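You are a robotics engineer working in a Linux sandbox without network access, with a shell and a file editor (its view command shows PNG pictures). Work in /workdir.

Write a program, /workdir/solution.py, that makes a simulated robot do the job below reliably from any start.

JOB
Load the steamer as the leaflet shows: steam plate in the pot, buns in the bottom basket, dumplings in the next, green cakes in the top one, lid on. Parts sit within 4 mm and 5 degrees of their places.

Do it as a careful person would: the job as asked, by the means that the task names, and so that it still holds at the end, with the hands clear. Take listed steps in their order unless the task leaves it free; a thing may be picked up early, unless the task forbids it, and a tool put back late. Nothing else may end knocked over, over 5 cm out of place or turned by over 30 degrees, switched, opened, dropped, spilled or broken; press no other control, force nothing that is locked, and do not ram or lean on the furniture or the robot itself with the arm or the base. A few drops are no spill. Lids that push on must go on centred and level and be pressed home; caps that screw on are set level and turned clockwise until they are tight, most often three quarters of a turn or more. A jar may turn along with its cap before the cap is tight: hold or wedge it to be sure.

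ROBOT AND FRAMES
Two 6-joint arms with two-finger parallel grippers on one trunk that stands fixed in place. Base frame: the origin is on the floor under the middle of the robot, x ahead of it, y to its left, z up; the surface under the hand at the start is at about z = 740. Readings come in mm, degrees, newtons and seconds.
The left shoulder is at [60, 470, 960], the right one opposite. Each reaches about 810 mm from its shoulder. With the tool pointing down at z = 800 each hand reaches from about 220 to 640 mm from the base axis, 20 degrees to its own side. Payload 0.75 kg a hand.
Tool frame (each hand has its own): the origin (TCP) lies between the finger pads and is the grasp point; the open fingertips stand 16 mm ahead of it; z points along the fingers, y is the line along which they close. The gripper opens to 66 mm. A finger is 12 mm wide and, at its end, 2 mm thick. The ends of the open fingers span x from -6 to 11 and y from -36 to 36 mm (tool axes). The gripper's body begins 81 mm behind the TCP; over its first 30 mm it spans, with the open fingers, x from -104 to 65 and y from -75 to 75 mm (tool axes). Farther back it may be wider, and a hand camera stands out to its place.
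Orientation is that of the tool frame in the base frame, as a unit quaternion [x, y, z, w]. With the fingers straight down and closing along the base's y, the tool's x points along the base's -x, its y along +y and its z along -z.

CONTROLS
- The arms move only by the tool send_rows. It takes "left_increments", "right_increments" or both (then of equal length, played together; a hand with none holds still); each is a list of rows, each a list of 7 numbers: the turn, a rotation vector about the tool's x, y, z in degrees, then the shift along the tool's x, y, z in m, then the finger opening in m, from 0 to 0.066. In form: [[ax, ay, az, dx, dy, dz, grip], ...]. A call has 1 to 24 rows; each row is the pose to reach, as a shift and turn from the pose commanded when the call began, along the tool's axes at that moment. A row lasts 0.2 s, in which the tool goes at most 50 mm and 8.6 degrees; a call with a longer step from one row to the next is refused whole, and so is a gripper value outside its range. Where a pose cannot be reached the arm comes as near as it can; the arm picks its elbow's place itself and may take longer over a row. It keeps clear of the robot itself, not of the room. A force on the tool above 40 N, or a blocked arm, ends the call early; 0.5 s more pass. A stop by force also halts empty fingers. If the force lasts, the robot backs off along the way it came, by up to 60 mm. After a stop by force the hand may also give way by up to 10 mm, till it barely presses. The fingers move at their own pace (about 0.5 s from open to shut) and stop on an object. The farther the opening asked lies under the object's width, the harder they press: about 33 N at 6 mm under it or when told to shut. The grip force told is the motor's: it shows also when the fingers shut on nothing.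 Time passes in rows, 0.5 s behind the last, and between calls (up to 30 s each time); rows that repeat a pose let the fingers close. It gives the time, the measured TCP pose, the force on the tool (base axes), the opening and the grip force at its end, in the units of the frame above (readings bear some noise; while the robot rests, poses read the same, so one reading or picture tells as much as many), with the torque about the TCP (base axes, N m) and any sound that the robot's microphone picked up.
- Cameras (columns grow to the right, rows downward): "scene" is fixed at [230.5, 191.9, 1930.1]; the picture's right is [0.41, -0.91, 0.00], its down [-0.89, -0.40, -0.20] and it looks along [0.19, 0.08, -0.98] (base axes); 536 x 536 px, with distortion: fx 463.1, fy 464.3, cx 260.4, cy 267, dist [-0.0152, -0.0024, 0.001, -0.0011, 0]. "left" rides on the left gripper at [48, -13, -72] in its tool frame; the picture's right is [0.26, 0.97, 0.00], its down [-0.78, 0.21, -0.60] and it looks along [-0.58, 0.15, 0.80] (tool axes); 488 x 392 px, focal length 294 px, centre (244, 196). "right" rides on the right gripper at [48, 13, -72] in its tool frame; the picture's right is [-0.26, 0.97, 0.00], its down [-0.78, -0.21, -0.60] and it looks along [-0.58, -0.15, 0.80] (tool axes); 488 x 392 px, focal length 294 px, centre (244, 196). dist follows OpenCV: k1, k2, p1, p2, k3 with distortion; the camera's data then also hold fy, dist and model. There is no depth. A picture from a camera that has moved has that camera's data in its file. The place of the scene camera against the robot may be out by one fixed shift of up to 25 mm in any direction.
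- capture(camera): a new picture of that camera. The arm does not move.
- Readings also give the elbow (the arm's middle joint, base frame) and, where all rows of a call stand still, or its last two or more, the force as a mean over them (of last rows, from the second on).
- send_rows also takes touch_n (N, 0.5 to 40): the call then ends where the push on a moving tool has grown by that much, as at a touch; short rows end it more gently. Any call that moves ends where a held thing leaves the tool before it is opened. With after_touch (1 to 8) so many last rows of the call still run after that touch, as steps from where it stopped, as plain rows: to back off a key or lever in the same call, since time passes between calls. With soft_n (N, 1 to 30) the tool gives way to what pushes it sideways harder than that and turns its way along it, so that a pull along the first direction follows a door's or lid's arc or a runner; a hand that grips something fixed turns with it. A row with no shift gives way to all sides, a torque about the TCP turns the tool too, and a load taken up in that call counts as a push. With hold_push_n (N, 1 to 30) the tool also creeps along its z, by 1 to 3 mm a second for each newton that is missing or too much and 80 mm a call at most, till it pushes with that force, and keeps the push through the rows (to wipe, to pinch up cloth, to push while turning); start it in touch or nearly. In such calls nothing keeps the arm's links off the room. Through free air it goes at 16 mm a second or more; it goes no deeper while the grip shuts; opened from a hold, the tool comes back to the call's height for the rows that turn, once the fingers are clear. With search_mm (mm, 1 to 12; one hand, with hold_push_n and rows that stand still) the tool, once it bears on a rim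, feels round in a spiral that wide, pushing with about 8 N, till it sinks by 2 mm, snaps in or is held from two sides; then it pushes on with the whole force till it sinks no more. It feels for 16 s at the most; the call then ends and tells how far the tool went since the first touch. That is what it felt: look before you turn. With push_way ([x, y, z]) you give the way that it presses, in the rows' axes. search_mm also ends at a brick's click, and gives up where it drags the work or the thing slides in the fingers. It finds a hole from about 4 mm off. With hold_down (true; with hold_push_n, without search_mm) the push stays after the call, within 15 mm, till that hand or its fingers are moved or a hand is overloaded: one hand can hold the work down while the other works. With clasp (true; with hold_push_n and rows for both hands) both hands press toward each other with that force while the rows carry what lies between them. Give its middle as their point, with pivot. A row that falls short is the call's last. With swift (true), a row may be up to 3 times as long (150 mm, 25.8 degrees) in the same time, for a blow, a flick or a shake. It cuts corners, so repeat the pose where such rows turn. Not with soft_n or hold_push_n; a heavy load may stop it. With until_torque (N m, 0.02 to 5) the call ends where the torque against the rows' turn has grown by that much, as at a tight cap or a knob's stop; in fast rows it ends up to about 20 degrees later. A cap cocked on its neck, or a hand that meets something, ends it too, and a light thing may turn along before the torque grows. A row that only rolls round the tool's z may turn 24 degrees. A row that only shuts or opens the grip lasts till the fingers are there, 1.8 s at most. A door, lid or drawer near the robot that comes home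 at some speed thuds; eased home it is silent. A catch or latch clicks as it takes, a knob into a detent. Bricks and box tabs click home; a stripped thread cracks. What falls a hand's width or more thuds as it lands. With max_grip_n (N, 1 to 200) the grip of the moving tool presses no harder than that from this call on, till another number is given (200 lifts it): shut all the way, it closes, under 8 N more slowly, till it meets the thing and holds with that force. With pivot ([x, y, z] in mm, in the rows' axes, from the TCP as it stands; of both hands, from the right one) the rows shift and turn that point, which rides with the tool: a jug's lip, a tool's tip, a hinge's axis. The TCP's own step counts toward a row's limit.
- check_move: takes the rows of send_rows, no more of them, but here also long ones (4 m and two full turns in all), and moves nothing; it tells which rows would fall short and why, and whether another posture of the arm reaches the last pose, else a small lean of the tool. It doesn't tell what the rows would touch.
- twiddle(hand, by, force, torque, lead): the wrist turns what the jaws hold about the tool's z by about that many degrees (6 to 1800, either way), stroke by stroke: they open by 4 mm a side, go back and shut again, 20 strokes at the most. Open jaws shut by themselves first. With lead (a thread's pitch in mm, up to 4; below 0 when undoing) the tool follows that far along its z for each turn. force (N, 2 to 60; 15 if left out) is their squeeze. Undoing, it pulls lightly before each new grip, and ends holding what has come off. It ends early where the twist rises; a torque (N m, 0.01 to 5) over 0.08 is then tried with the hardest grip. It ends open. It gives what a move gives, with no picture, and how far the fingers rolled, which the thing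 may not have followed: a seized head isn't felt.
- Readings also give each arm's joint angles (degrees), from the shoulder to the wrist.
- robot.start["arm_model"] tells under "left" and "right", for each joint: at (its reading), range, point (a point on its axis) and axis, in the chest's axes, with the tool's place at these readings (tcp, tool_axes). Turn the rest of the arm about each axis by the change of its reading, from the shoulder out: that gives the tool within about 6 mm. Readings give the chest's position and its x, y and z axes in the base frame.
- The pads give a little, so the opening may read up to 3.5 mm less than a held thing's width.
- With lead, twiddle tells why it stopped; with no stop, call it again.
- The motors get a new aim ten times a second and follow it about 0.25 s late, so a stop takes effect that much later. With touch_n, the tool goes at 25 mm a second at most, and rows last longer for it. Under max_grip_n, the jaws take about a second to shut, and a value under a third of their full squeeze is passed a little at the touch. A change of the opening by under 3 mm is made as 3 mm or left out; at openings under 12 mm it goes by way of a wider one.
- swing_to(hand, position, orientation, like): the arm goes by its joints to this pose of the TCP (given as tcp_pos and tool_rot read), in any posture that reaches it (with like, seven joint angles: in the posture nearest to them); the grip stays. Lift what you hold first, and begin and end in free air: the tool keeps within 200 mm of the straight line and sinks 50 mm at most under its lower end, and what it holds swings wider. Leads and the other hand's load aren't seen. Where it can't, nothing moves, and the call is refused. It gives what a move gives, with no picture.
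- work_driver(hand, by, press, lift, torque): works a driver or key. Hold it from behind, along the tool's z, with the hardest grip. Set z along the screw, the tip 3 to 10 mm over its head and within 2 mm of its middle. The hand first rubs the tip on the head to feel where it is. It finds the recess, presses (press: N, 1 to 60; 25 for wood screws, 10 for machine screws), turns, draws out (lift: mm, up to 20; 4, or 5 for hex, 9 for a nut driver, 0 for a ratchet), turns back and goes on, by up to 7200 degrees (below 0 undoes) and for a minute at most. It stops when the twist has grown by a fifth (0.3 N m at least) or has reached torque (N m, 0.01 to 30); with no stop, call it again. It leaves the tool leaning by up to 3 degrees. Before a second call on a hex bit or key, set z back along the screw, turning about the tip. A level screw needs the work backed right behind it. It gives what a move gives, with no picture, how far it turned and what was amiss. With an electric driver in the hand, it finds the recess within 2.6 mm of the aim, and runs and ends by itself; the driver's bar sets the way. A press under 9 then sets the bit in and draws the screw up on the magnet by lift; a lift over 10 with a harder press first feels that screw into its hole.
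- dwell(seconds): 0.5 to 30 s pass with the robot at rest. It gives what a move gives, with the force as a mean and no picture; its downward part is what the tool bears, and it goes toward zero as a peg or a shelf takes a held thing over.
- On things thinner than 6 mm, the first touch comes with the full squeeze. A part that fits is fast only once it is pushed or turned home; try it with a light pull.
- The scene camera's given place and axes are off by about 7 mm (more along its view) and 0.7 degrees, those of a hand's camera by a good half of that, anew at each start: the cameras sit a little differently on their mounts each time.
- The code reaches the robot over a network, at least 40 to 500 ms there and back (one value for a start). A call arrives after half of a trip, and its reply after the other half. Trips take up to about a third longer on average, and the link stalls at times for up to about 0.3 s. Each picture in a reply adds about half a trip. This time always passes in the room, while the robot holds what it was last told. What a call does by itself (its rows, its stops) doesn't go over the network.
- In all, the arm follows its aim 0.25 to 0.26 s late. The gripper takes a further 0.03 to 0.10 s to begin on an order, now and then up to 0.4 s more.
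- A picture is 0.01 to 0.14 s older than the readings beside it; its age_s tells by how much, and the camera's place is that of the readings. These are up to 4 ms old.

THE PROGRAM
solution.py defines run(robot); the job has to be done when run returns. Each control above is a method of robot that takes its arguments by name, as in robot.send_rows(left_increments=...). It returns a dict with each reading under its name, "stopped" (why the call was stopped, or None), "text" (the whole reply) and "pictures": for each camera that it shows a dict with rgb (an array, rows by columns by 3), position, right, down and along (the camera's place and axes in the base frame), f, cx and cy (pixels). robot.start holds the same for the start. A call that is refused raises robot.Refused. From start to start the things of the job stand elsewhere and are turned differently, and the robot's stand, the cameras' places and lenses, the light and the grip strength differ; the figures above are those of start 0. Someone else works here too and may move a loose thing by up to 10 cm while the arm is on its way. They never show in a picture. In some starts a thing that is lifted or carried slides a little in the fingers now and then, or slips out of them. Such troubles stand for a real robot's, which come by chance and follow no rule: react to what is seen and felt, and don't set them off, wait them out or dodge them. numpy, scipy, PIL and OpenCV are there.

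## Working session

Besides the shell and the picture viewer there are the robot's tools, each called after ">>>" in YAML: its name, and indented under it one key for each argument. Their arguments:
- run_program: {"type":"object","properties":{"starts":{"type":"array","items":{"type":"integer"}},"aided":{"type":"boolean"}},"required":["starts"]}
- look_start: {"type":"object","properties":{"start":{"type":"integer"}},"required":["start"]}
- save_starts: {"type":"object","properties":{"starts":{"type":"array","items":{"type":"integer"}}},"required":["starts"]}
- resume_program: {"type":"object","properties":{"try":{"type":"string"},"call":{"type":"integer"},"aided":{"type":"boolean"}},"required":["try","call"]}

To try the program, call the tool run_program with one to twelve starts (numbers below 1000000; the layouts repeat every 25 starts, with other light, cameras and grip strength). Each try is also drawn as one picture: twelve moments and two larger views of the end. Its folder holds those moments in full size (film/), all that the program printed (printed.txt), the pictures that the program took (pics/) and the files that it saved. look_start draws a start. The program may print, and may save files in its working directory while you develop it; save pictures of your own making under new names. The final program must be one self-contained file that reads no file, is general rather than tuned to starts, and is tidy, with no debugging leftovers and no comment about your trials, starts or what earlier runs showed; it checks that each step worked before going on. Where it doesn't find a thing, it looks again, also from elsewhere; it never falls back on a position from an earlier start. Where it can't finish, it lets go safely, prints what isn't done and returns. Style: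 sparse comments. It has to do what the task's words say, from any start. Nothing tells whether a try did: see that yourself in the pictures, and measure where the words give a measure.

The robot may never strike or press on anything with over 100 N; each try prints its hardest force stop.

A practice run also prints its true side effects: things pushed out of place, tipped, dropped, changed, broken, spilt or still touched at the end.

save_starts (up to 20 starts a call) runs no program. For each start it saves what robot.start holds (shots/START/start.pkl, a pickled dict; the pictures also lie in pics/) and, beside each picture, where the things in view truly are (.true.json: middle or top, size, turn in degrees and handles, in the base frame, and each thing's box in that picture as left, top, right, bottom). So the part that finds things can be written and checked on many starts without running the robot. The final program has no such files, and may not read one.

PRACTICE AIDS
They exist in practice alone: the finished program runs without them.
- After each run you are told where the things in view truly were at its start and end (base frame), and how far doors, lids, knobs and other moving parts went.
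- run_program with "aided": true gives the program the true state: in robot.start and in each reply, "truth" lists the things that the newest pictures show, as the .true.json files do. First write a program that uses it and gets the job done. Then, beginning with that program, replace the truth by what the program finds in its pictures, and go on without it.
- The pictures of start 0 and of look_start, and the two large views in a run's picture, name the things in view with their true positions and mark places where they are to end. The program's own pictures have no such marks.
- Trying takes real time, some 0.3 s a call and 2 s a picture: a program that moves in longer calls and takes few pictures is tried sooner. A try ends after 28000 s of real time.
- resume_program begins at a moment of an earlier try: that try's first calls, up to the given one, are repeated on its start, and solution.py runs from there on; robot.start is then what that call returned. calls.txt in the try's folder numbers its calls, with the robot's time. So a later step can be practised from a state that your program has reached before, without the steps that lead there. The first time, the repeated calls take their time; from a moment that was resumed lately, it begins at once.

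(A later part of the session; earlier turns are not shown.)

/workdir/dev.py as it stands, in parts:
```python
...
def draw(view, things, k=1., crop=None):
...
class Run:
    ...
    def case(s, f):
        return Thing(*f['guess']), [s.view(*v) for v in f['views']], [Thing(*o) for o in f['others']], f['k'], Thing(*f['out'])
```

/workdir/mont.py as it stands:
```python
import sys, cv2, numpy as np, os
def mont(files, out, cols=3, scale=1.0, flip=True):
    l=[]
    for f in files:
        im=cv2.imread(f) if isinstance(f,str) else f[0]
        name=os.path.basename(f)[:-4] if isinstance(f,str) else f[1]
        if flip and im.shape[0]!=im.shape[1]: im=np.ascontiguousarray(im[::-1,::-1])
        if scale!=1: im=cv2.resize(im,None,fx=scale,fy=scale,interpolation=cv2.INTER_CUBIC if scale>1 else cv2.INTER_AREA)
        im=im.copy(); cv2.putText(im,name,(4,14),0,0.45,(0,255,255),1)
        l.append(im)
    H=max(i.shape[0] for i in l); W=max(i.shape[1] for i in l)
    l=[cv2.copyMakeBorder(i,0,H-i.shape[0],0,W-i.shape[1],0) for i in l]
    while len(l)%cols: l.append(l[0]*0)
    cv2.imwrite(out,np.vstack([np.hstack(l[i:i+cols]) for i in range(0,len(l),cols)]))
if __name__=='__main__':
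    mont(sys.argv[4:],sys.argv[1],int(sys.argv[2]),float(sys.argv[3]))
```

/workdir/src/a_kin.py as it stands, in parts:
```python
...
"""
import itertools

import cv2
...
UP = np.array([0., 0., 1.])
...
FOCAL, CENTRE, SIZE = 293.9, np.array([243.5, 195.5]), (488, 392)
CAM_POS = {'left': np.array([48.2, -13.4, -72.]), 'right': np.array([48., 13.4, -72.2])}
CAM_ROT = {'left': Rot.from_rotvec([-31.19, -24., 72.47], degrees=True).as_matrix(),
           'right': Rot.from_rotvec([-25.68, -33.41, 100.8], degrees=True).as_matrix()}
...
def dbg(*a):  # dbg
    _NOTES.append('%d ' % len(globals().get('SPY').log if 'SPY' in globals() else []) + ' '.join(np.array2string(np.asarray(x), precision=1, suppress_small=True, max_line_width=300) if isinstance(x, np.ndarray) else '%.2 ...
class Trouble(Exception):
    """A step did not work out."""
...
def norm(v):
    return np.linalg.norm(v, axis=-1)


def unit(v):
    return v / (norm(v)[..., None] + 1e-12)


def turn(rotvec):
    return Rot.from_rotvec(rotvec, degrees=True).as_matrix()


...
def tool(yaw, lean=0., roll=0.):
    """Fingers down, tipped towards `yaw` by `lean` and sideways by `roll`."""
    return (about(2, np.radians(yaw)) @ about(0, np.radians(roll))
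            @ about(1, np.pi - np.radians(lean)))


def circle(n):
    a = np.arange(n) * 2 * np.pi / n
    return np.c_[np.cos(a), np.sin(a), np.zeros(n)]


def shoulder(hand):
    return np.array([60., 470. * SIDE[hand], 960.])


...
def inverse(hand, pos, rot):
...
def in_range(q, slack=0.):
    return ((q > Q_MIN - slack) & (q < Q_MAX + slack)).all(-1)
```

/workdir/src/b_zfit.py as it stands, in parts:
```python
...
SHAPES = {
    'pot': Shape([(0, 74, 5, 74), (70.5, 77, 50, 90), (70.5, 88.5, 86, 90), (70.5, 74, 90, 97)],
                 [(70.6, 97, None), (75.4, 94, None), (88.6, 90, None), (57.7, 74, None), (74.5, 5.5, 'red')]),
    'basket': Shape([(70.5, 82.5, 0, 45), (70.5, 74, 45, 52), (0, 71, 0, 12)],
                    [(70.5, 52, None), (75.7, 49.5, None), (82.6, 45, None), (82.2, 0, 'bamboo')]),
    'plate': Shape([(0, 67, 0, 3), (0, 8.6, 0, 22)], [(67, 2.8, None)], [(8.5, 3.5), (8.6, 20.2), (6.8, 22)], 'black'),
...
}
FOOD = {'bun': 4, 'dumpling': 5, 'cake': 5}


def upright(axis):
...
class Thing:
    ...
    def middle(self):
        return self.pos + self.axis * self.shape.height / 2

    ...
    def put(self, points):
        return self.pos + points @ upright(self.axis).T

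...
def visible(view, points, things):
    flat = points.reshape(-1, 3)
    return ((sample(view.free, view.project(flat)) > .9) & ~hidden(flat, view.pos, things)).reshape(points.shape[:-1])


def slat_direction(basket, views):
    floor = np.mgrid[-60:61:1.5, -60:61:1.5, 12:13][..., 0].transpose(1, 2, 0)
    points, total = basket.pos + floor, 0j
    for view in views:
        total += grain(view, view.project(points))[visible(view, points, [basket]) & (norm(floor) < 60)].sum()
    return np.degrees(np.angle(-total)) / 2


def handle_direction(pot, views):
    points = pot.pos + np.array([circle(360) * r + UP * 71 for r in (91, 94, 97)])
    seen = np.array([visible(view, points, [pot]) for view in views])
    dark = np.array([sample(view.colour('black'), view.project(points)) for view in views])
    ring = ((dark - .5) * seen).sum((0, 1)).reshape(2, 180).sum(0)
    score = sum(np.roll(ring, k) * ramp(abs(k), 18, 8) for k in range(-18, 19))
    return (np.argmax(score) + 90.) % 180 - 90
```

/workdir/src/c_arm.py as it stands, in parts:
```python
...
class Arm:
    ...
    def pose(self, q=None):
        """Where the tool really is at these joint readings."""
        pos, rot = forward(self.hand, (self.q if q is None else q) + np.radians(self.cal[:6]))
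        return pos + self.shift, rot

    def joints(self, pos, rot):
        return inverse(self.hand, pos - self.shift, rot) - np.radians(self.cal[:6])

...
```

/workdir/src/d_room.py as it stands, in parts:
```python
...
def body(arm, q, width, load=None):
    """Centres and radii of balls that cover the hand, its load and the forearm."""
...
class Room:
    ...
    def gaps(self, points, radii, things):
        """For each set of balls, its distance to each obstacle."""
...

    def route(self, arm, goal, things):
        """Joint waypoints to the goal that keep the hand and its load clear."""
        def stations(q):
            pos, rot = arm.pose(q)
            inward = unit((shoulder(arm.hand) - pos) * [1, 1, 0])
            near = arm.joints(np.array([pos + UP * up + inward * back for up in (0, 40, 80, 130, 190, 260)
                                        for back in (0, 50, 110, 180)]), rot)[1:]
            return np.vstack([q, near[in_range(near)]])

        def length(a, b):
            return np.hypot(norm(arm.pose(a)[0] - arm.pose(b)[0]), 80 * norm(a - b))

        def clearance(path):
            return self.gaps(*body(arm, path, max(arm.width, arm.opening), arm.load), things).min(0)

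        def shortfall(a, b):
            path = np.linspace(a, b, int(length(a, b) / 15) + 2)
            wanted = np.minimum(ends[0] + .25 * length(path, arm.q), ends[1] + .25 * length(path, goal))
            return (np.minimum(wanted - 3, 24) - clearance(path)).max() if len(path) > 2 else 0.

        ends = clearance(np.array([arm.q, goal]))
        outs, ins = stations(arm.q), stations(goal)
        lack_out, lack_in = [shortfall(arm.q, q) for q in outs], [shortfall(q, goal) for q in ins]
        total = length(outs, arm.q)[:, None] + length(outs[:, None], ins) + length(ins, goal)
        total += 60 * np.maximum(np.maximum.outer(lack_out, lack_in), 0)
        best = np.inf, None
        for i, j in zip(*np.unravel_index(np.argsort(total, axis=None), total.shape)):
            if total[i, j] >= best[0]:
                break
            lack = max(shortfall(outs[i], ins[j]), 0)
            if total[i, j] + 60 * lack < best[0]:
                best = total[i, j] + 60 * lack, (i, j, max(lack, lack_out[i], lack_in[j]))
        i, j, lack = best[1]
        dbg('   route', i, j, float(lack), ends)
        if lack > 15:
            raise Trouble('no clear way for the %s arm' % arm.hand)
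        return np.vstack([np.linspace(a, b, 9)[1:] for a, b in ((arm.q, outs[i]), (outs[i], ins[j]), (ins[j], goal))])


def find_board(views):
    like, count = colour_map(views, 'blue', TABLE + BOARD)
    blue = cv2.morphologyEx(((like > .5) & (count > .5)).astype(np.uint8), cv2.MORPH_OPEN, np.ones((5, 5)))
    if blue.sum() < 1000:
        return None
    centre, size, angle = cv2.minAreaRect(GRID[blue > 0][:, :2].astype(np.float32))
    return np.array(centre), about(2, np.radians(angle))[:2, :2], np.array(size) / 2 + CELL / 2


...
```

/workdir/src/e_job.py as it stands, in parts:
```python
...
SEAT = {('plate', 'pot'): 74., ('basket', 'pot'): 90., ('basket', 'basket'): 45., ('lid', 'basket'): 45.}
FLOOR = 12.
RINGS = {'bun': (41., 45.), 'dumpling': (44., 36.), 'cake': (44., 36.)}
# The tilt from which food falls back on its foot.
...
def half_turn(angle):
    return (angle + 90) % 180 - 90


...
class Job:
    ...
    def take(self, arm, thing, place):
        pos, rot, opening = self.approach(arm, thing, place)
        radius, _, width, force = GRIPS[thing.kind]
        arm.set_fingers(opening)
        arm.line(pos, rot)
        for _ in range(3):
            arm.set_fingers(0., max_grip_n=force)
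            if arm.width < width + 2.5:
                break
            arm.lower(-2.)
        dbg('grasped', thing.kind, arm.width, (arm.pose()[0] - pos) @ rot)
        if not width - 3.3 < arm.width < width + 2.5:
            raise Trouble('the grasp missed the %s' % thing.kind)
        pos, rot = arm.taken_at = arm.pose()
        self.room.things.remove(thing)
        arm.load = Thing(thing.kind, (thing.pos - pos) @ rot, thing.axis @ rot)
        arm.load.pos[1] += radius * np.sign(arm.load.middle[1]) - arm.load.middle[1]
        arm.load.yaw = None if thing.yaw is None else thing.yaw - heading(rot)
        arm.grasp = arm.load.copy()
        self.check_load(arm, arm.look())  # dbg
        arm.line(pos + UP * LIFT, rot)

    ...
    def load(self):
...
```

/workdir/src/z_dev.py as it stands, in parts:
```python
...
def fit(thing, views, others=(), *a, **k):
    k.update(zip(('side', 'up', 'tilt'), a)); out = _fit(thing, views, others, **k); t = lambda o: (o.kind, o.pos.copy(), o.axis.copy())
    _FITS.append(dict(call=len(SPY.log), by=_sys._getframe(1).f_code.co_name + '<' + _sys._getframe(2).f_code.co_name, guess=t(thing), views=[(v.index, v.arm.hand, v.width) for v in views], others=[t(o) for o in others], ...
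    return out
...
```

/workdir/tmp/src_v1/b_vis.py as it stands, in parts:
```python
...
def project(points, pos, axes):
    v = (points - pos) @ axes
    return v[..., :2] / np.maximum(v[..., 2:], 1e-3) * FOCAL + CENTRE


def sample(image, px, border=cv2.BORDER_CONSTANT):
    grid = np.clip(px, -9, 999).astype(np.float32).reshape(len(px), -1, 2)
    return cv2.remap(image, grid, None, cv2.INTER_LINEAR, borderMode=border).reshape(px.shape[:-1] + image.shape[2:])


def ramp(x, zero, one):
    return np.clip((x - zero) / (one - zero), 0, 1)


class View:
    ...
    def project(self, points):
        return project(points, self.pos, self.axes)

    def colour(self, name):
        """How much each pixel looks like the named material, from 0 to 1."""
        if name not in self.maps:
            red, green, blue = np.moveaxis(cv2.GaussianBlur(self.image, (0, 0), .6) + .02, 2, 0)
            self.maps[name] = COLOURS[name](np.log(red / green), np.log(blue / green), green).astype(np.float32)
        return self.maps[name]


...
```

View /workdir/tmp/ha.png

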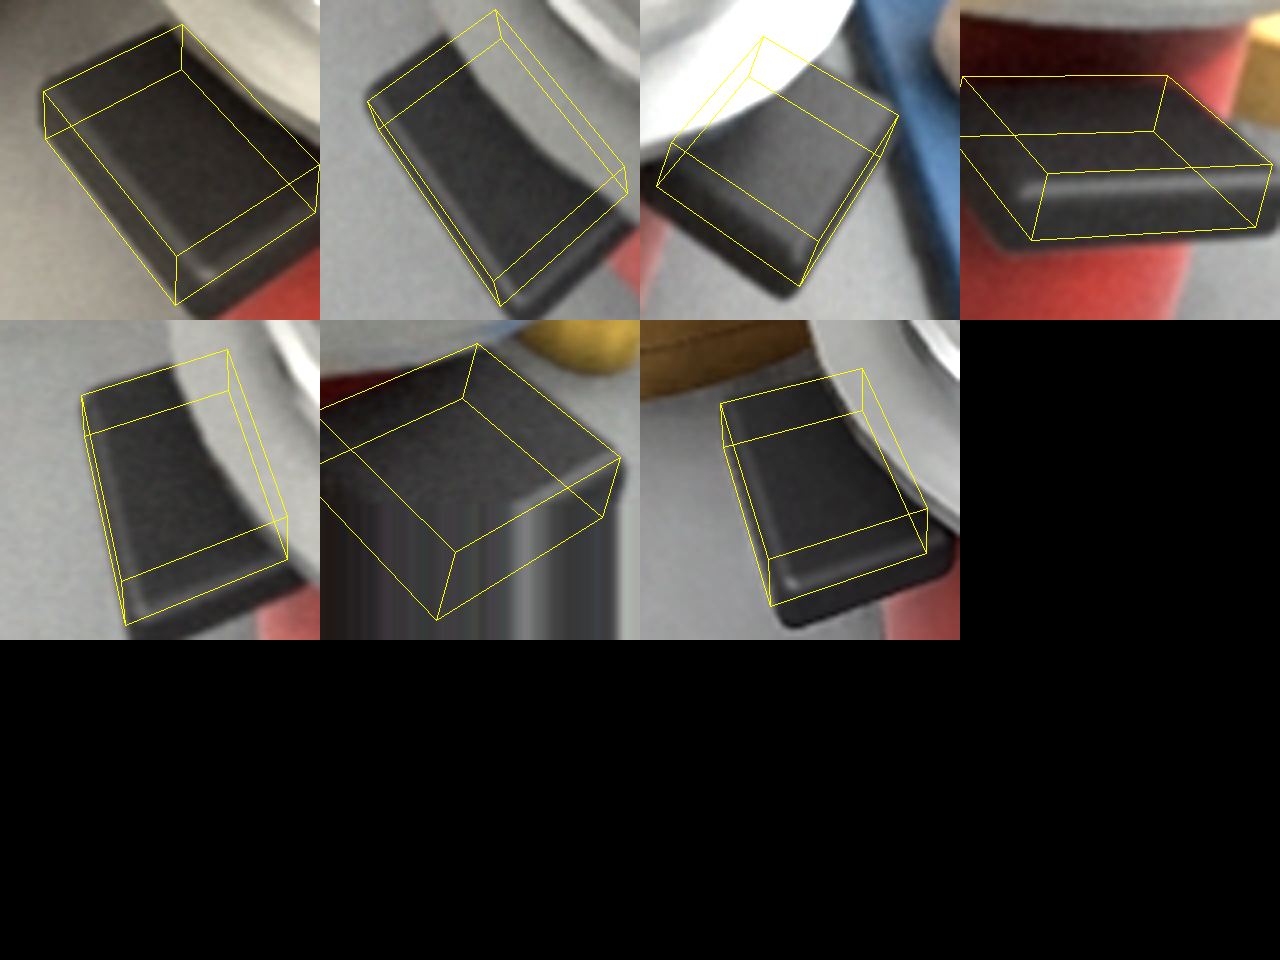

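```bash
cd /workdir; grep -v '   route' runs/014_start1/notes.txt | grep -B14 'failed: the lid slipped' | cut -c1-150; python3 - <<'E'
import pickle,re
log=pickle.load(open('runs/014_start1/log.pkl','rb'))
for i,e in enumerate(log):
    if e[2].get('stopped'):
        for j in range(i-3,i+2):
            r=log[j][2]
            print(j,log[j][0],r.get('left_tcp_pos'),r.get('left_gripper_width'),r.get('left_grasp_force'),r.get('stopped'),[ (t['centre'],t['tilt']) for t in r.get('truth') or [] if 'lid' in t['name']], (r.get('text') or '')[-150:].replace('\n',' ') if j==i else '')
E
```

```text
898   refit lid [538.6 -30.3 763.2] [ 0.3 -0.3 -1. ] tilt 0.14 match 0.67 117
898   plan left lid grasp 7 yaw 310.00 cost 8.64 8.64
899    follow left 7 [ 0.5 -1.6  4.8] [-0.1 -0.1 -0.7  0.1  0.6 -0.3] 65.90 [-0.   0.2 -0.3  0.1  0.2  0. ]
900   refit lid [541.8 -34.9 756.4] [ 3.2 -4.6 -6.7] tilt 0.70 match 0.76 160
900   plan left lid grasp 8 yaw 330.00 cost 8.79 8.79
901    follow left 8 [-0.  -0.4  2.7] [ 0.1 -0.4  0.3 -0.3 -0.4  0.6] 65.90 [ 0.   0.  -0.2  0.   0.1  0.2]
902   refit lid [543.  -31.9 757.5] [1.2 2.9 1. ] tilt 0.48 match 0.75 152
902   refit lid [541.8 -32.4 758.2] [-1.2 -0.4  0.7] tilt 0.35 match 0.62 312
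904    follow left 5 [1.4 0.6 3. ] [ 0.1 -0.3  0.2  0.  -0.1  0.1] 43.70 [ 0.  -0.1 -0.1  0.   0.1  0.2]
906 grasped lid 24.60 [-3.   1.  -2.6]
907   load [-2.7  0.2  0. ] axis [ 0.9  0.2 -0.6] match 0.62 74 24.60
908    follow left 6 [ 0.6 -0.5  3.1] [-0.  -0.  -0.5 -0.   0.5 -0. ] 24.60 [ 0.  -0.1 -0.3 -0.   0.2  0.2]
909   load [-2.7  0.5  0.2] axis [ 1.4  0.  -1. ] match 0.61 73 24.60
909   put 0.00
910 failed: the lid slipped out of the fingers
--
1084 TRANSFER left lid [510.4  10.8 740.8] [515.5 206.5 965.9] 0.00
1084   plan left lid grasp 5 yaw 310.00 cost 6.49 6.49
1085    follow left 8 [0.3 0.3 1.3] [ 0.  -0.1 -0.1  0.   0.2  0.3] 65.90 [ 0.  -1.1 -0.8  0.3  0.1  0.1]
1086   refit lid [510.8  11.3 763.3] [ 0.3  0.4 -0.5] tilt 0.07 match 0.73 131
1086   plan left lid grasp 5 yaw 310.00 cost 6.43 6.43
1087    follow left 15 [-1.4 -0.8 -1.1] [ 0.   0.1  0.  -0.5  0.1 -0.2] 65.90 [ 0.  -1.1 -0.8  0.1  0.1  0.1]
1088   refit lid [513.4   7.4 755.3] [ 2.6 -3.9 -8.1] tilt 0.76 match 0.74 149
1088   plan left lid grasp 5 yaw 320.00 cost 6.56 6.56
1089    follow left 4 [-1.1 -1.3 -2.2] [-0.   0.3 -0.2 -0.4  0.   0.1] 65.90 [ 0.  -1.  -0.9  0.   0.1  0.1]
1090   refit lid [513.9   8.6 755.5] [0.5 1.2 0.2] tilt 0.77 match 0.75 146
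1090   refit lid [513.9   8.6 755.6] [-0.1 -0.   0.1] tilt 0.58 match 0.66 296
1092    follow left 5 [ 2.8 -2.7  5. ] [ 0.   0.3 -1.5  0.   0.6 -0.4] 42.50 [ 0.  -0.9 -1.   0.   0.3  0. ]
1094 grasped lid 24.60 [-4.4 -1.4 -4. ]
1095   load [-1.7  0.4 -2.8] axis [-0.2 -0.6  0.1] match 0.65 70 24.60
1096 failed: the lid slipped out of the fingers
906 capture None None None None [] 
907 send_rows [538.4, -36.8, 836.2] 24.6 32.9 None [] 
908 capture None None None None [] 
909 send_rows [463.6, 45.0, 1092.1] 0.0 25.8 stopped in row 11 (left hand): the held thing left the tool; the commanded pose is now the measured one []  [0.0, 1.0, 0.0], [0.0, 0.0, 1.0]] heard: thud stopped in row 11 (left hand): the held thing left the tool; the commanded pose is now the measured one
910 send_rows [463.1, 44.7, 1092.2] 39.0 0.1 None [] 
1092 send_rows [512.9, -2.0, 782.8] 24.6 32.7 None [] 
1093 send_rows [512.5, -1.7, 782.8] 24.6 33.1 None [] 
1094 capture None None None None [] 
1095 send_rows [513.4, -2.5, 836.0] 0.0 25.7 stopped in row 8 (left hand): the held thing left the tool; the commanded pose is now the measured one [] 0, 0.0, 0.0], [0.0, 1.0, 0.0], [0.0, 0.0, 1.0]] stopped in row 8 (left hand): the held thing left the tool; the commanded pose is now the measured one
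1096 send_rows [512.5, -2.5, 835.8] 39.0 0.0 None [] 
```

```bash
cd /workdir; cat > tmp/ld.py <<'E'
import sys; sys.path.insert(0,'/workdir')
from dev import *
R = Run('runs/014_start1'); ims = []
for f in R.fits:
    if f['call'] in (898, 900) and f['guess'][0] == 'lid':
        g, views, others, k, out = R.case(f)
        if f['call'] == 898: good = out
        ims.append(draw(views[0], [good], 1.3))
cv2.imwrite('tmp/ld.png', np.hstack(ims))
E
python3 tmp/ld.py
```

```text
(no output)
```

View /workdir/tmp/ld.png

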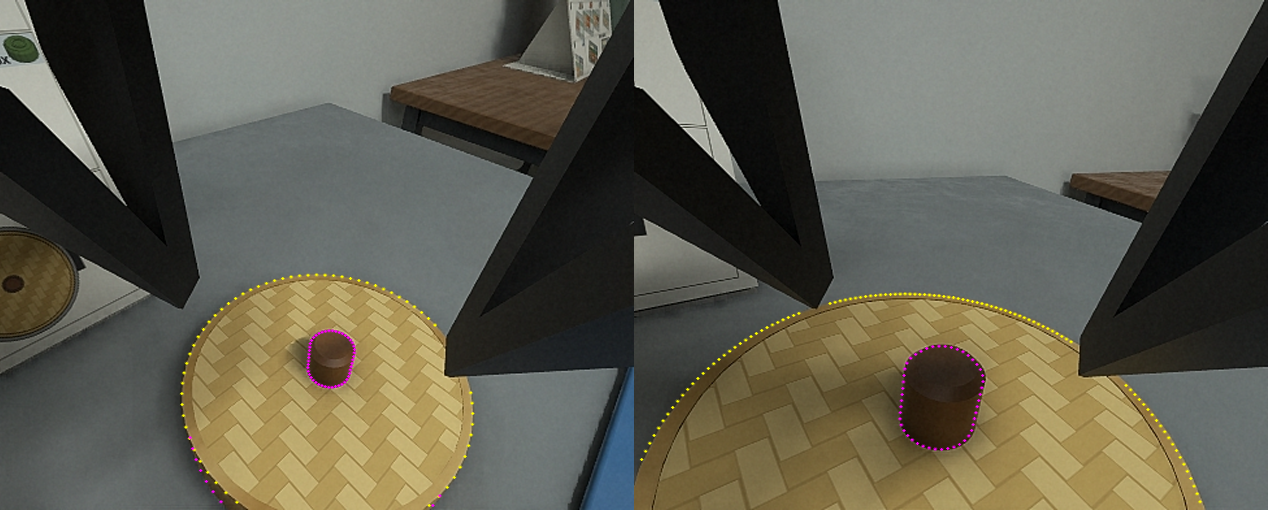

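```bash
cd /workdir; cat > tmp/ld2.py <<'E'
import sys; sys.path.insert(0,'/workdir')
from dev import *
for run in ('runs/014_start1', 'runs/014_start14', 'runs/014_start0'):
    R = Run(run); F = [f for f in R.fits if f['guess'][0] == 'lid' and f['by'] in ('refit<approach', 'refit<measure')][:8]
    for r, z in ((0, 0), (76, 24), (77, 24), (78, 24), (77, 24.7)):
        SHAPES['lid'].edges = [(82.7, 24, None), (82.3, 0, 'bamboo')] + [(r, z, None)] * (r > 0)
        o = []
        for f in F:
            g, views, others, k, out = R.case(f)
            if g.middle[2] < 761: g.pos = g.pos + [-3, 4, 7]
            t = fit(g, views, others, **k); o.append('%.1f/%.2f' % (t.middle[2], t.match))
        print(run[-2:], r, z, *o)
E
python3 tmp/ld2.py
cat > tmp/sl2.py <<'E'
import sys; sys.path.insert(0,'/workdir')
from dev import *
def slats(basket, views):
    floor = np.mgrid[-60:61:2., -60:61:2., 13:14][..., 0].reshape(3, -1).T
    floor = floor[norm(floor) < 63]
    waves = np.exp(2j * np.pi / 15.55 * floor @ circle(720)[180:540].T)
    points, power, n = basket.put(floor), 0, 0
    for view in views:
        seen = visible(view, points, [basket]); n += seen.sum()
        if seen.any():
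            light = np.sqrt(sample(view.image, view.project(points[seen])).mean(1))
            power = power + abs((light - light.mean()) @ waves[seen]) ** 2
    return np.argmax(power) / 2, n
for run in sys.argv[1:]:
    R = Run(run); o = []
    for f in R.fits:
        if f['by'].startswith('check_load') and f['guess'][0] == 'basket':
            g, views, others, k, out = R.case(f)
            T = [t for t in R.log[views[0].index][2]['truth'] if 'basket' in t['name']]
            if not T: continue
            b = min(T, key=lambda t: norm(np.array(t['centre']) - out.middle))
            if norm(np.array(b['centre']) - out.middle) < 25:
                a, n = slats(out, views); o.append('%.1f(%d)' % (half_turn(a - b['yaw']), n))
    print(run, *o[:32])
E
python3 tmp/sl2.py runs/014_start14 runs/014_start1 runs/014_start3
```

```text
t1 0 0 763.2/0.67 756.4/0.76 757.7/0.75 758.4/0.62 763.6/0.78 754.4/0.71 755.3/0.73 763.4/0.71
t1 76 24 764.0/0.62 764.4/0.72 764.0/0.75 764.2/0.64 764.1/0.71 764.0/0.62 755.4/0.56 764.5/0.64
t1 77 24 763.3/0.75 763.5/0.84 763.5/0.81 763.5/0.72 763.7/0.81 763.5/0.81 763.6/0.82 763.6/0.81
t1 78 24 762.6/0.69 763.1/0.75 760.4/0.63 763.1/0.68 763.3/0.75 762.9/0.71 763.0/0.70 763.0/0.70
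t1 77 24.7 763.2/0.74 763.3/0.78 763.1/0.74 763.3/0.70 763.3/0.75 763.2/0.78 763.3/0.78 763.3/0.78
14 0 0 762.8/0.85 763.4/0.77 755.2/0.74 756.2/0.74 763.1/0.70 763.0/0.77 755.7/0.73 756.0/0.74
14 76 24 763.1/0.70 763.7/0.69 763.3/0.65 764.0/0.69 763.9/0.67 763.4/0.68 763.8/0.66 763.9/0.68
14 77 24 762.9/0.79 763.4/0.77 762.9/0.82 763.3/0.83 763.1/0.80 763.1/0.77 763.1/0.82 763.1/0.82
14 78 24 762.6/0.76 763.0/0.73 762.5/0.70 762.9/0.72 762.7/0.69 762.6/0.71 762.7/0.72 762.7/0.70
14 77 24.7 762.7/0.73 763.2/0.71 762.7/0.76 763.1/0.77 762.9/0.74 762.8/0.71 762.9/0.77 762.9/0.75
t0 0 0 764.1/0.79 764.3/0.77 756.3/0.74 757.2/0.73 756.7/0.68 988.9/0.67
t0 76 24 764.4/0.75 764.6/0.69 764.3/0.67 765.1/0.69 765.1/0.68 989.1/0.63
t0 77 24 764.2/0.81 764.3/0.79 764.1/0.83 764.3/0.82 764.2/0.81 988.9/0.73
t0 78 24 764.1/0.81 763.8/0.75 763.6/0.71 763.8/0.72 763.7/0.71 988.7/0.69
t0 77 24.7 763.8/0.80 764.1/0.75 763.8/0.78 764.0/0.76 764.0/0.75 988.6/0.70
runs/014_start14 0.0(705) -2.5(712) -0.5(713) 0.0(705) 1.5(729) 1.5(715) 1.0(727) 1.0(738) 0.0(706) 0.0(711) 0.5(702) 1.0(696) 1.5(980) 1.5(981) 2.5(1007) 1.5(993) 1.5(725) 2.5(707) 1.5(762) 1.5(743)
runs/014_start1 -1.0(1030) -1.5(1020) -3.5(1085) -3.0(1104) 1.0(944) -0.5(970) -2.0(930) 1.0(982) 2.0(1013) 2.0(968) -0.5(970) 1.5(988) 1.0(699) 1.0(692) 0.5(704) 0.5(705) 0.5(981) 1.0(970) -1.5(1003) 1.0(1042)
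runs/014_start3 0.0(1124) 0.0(1116) -2.0(1153) -0.5(1163) 3.0(947) 2.5(950) 0.0(981) 3.0(923) 0.5(1042) 1.5(1049) 1.5(1040) 1.5(1024) -1.0(1015) -5.5(1032) -4.5(1036) -2.0(1041) -1.0(991) -1.5(987) -4.5(996) -0.5(996) 0.0(1110) -4.5(1098) -5.5(1097) -0.5(1098) -0.5(959) -6.5(953) -4.5(967) -1.0(976) -1.0(968) 0.0(865) -3.0(971) 0.0(844)
```

```bash
cd /workdir; cp -r src tmp/src_014; python3 - <<'E'
import re
def sub(path, old, new, n=1):
    s = open(path).read(); assert s.count(old) >= 1, (path, old); open(path, 'w').write(s.replace(old, new, n))
Z, D, J = 'src/b_zfit.py', 'src/d_room.py', 'src/e_job.py'
sub(Z, "[(82.7, 24, None), (82.3, 0, 'bamboo')]", "[(82.7, 24, None), (77, 24, None), (82.3, 0, 'bamboo')]")
sub(Z, "(70.5, 74, 45, 52), (0, 71, 0, 12)]", "(70.5, 74, 45, 52), (0, 71, 0, 13)]")
s = open(Z).read()
s = s[:s.index('def slat_direction')] + '''def slat_direction(basket, views):
    floor = np.mgrid[-60:61:2., -60:61:2., 0:1].reshape(3, -1).T
    floor = floor[norm(floor) < 62]
    waves = np.exp(2j * np.pi / SLAT_PITCH * floor @ circle(720)[180:540].T)
    points, power = basket.put(floor + UP * FLOOR), np.zeros(360)
    for view in views:
        seen = visible(view, points, [basket])
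        if seen.any():
            light = np.sqrt(sample(view.image, view.project(points[seen])).mean(1))
            power += abs((light - light.mean()) @ waves[seen]) ** 2
    return np.argmax(power) / 2


def handle_direction(pot, views):
    points = pot.pos + np.array([circle(720) * r + UP * z for r, z in ((91, 68), (95, 68), (99, 67))])
    seen = np.array([visible(view, points, [pot]) for view in views])
    dark = np.array([sample(view.colour('black'), view.project(points)) for view in views])
    ring = ((dark - .4) * seen).sum((0, 1)).reshape(2, 360).sum(0)
    return np.argmax(sum(np.roll(ring, k) * ramp(abs(k), 34, 14) for k in range(-34, 35))) / 2


def red_wall(view, pot):
    """Where the middle of the pot's red wall shows, or None."""
    red = (view.colour('red') * view.free > .5).astype(np.uint8)
    stats, centres = (a[1:] for a in cv2.connectedComponentsWithStats(red)[2:])
    rays = np.c_[(centres - CENTRE) / FOCAL, np.ones(len(centres))] @ view.axes.T
    spots = view.pos + rays * (pot.pos[2] + 40 - view.pos[2]) / rays[:, 2:]
    areas = stats[:, cv2.CC_STAT_AREA] * (norm(spots - pot.middle) < 240)
    return spots[np.argmax(areas)] if (areas > 150).any() else None
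'''
s = s.replace("FOOD = {'bun': 4, 'dumpling': 5, 'cake': 5}\n", "FOOD = {'bun': 4, 'dumpling': 5, 'cake': 5}\nFLOOR, SLAT_PITCH = 13.5, 15.55\n")
open(Z, 'w').write(s)
sub(J, "FLOOR = 12.\n", "")

# routes
s = open(D).read()
a, b = s.index("    def route(self"), s.index("def find_board")
s = s[:a] + '''    def route(self, arm, goal, things):
        """Joint waypoints to the goal that keep the hand and its load clear."""
        def stations(q):
            pos, rot = arm.pose(q)
            inward = unit((shoulder(arm.hand) - pos) * [1, 1, 0])
            ways = [0 * UP] + [turn(UP * angle) @ inward * back for back in (50, 110, 180) for angle in (0, 50, -50)]
            near = arm.joints(np.array([pos + UP * up + way for up in (0, 40, 80, 130, 190, 260) for way in ways]), rot)[1:]
            return np.vstack([q, near[in_range(near)]])

        def length(a, b):
            return np.hypot(norm(arm.pose(a)[0] - arm.pose(b)[0]), 80 * norm(a - b))

        def clearance(path):
            return self.gaps(*body(arm, path, max(arm.width, arm.opening), arm.load), things).min(0)

        @functools.lru_cache(None)
        def shortfall(a, b):
            path = np.linspace(nodes[a], nodes[b], int(length(nodes[a], nodes[b]) / 15) + 2)
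            wanted = np.minimum(ends[0] + .25 * length(path, arm.q), ends[1] + .25 * length(path, goal))
            return max((np.minimum(wanted - 3, 24) - clearance(path)).max(), 0) if len(path) > 2 else 0.

        ends = clearance(np.array([arm.q, goal]))
        outs, ins = stations(arm.q), stations(goal)
        nodes, best = np.vstack([outs, ins]), (np.inf, np.inf, None)
        total = length(outs, arm.q)[:, None] + length(outs[:, None], ins) + length(ins, goal)
        for i, j in zip(*np.unravel_index(np.argsort(total, axis=None), total.shape)):
            lack, legs = 0., [(0, i), (len(outs) + j, len(outs)), (i, len(outs) + j)]
            for leg in legs:
                if total[i, j] + 60 * lack < best[0]:
                    lack = max(lack, shortfall(*leg))
            if total[i, j] + 60 * lack < best[0]:
                best = total[i, j] + 60 * lack, lack, sorted(legs)
        dbg('   route', best[2], float(best[1]), ends, shortfall.cache_info().misses)
        if best[1] > 15:
            raise Trouble('no clear way for the %s arm' % arm.hand)
        return np.vstack([np.linspace(nodes[a], nodes[b], 9)[1:] for a, b in best[2]])


''' + s[b:]
s = s.replace("legs = 0., [(0, i), (len(outs) + j, len(outs)), (i, len(outs) + j)]", "legs = 0., [(0, i), (len(outs) + j, len(outs)), (i, len(outs) + j)]")
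s = s.replace("best = total[i, j] + 60 * lack, lack, sorted(legs)", "best = total[i, j] + 60 * lack, lack, (legs[0], legs[2], legs[1])")
open(D, 'w').write(s)
sub('src/a_kin.py', 'import itertools\n', 'import functools\nimport itertools\n')
E
python3 - <<'E'
import sys; sys.path.insert(0,'/workdir')
import os; os.chdir('/workdir')
from dev import *
for h,p,args in (('right',(400,-470,1020),(85,26)),('right',(400,-470,1020),(90,20)),('right',(380,-480,1040),(85,25))):
    rot=tool(*args); q=inverse(h,np.array(p,float),rot); cam=p+rot@CAM_POS[h]; ax=rot@CAM_ROT[h]
    print(np.degrees(q), in_range(q), project(np.array([[515,250,780.],[565,300,780],[615,150,780],[565,100,780],[715,150,780],[465,100,780]]),cam,ax).round().tolist())
    print(project(np.array([[3,33,16.],[3,-33,16]]),CAM_POS[h],CAM_ROT[h]))
E
```

```text
[ -14.71   -1.79  103.75   25.78   83.45 -103.93] True [[275.0, 235.0], [263.0, 244.0], [230.0, 232.0], [242.0, 221.0], [196.0, 240.0], [281.0, 212.0]]
[[339.17 127.15]
 [149.28 172.18]]
[ -11.36   -1.5   101.83   19.7    84.14 -104.16] True [[258.0, 267.0], [245.0, 275.0], [213.0, 260.0], [225.0, 250.0], [177.0, 267.0], [266.0, 242.0]]
[[339.17 127.15]
 [149.28 172.18]]
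[ -16.75   -5.66  103.98   24.47   87.37 -104.12] True [[269.0, 236.0], [257.0, 244.0], [225.0, 232.0], [236.0, 221.0], [191.0, 240.0], [274.0, 212.0]]
[[339.17 127.15]
 [149.28 172.18]]
```

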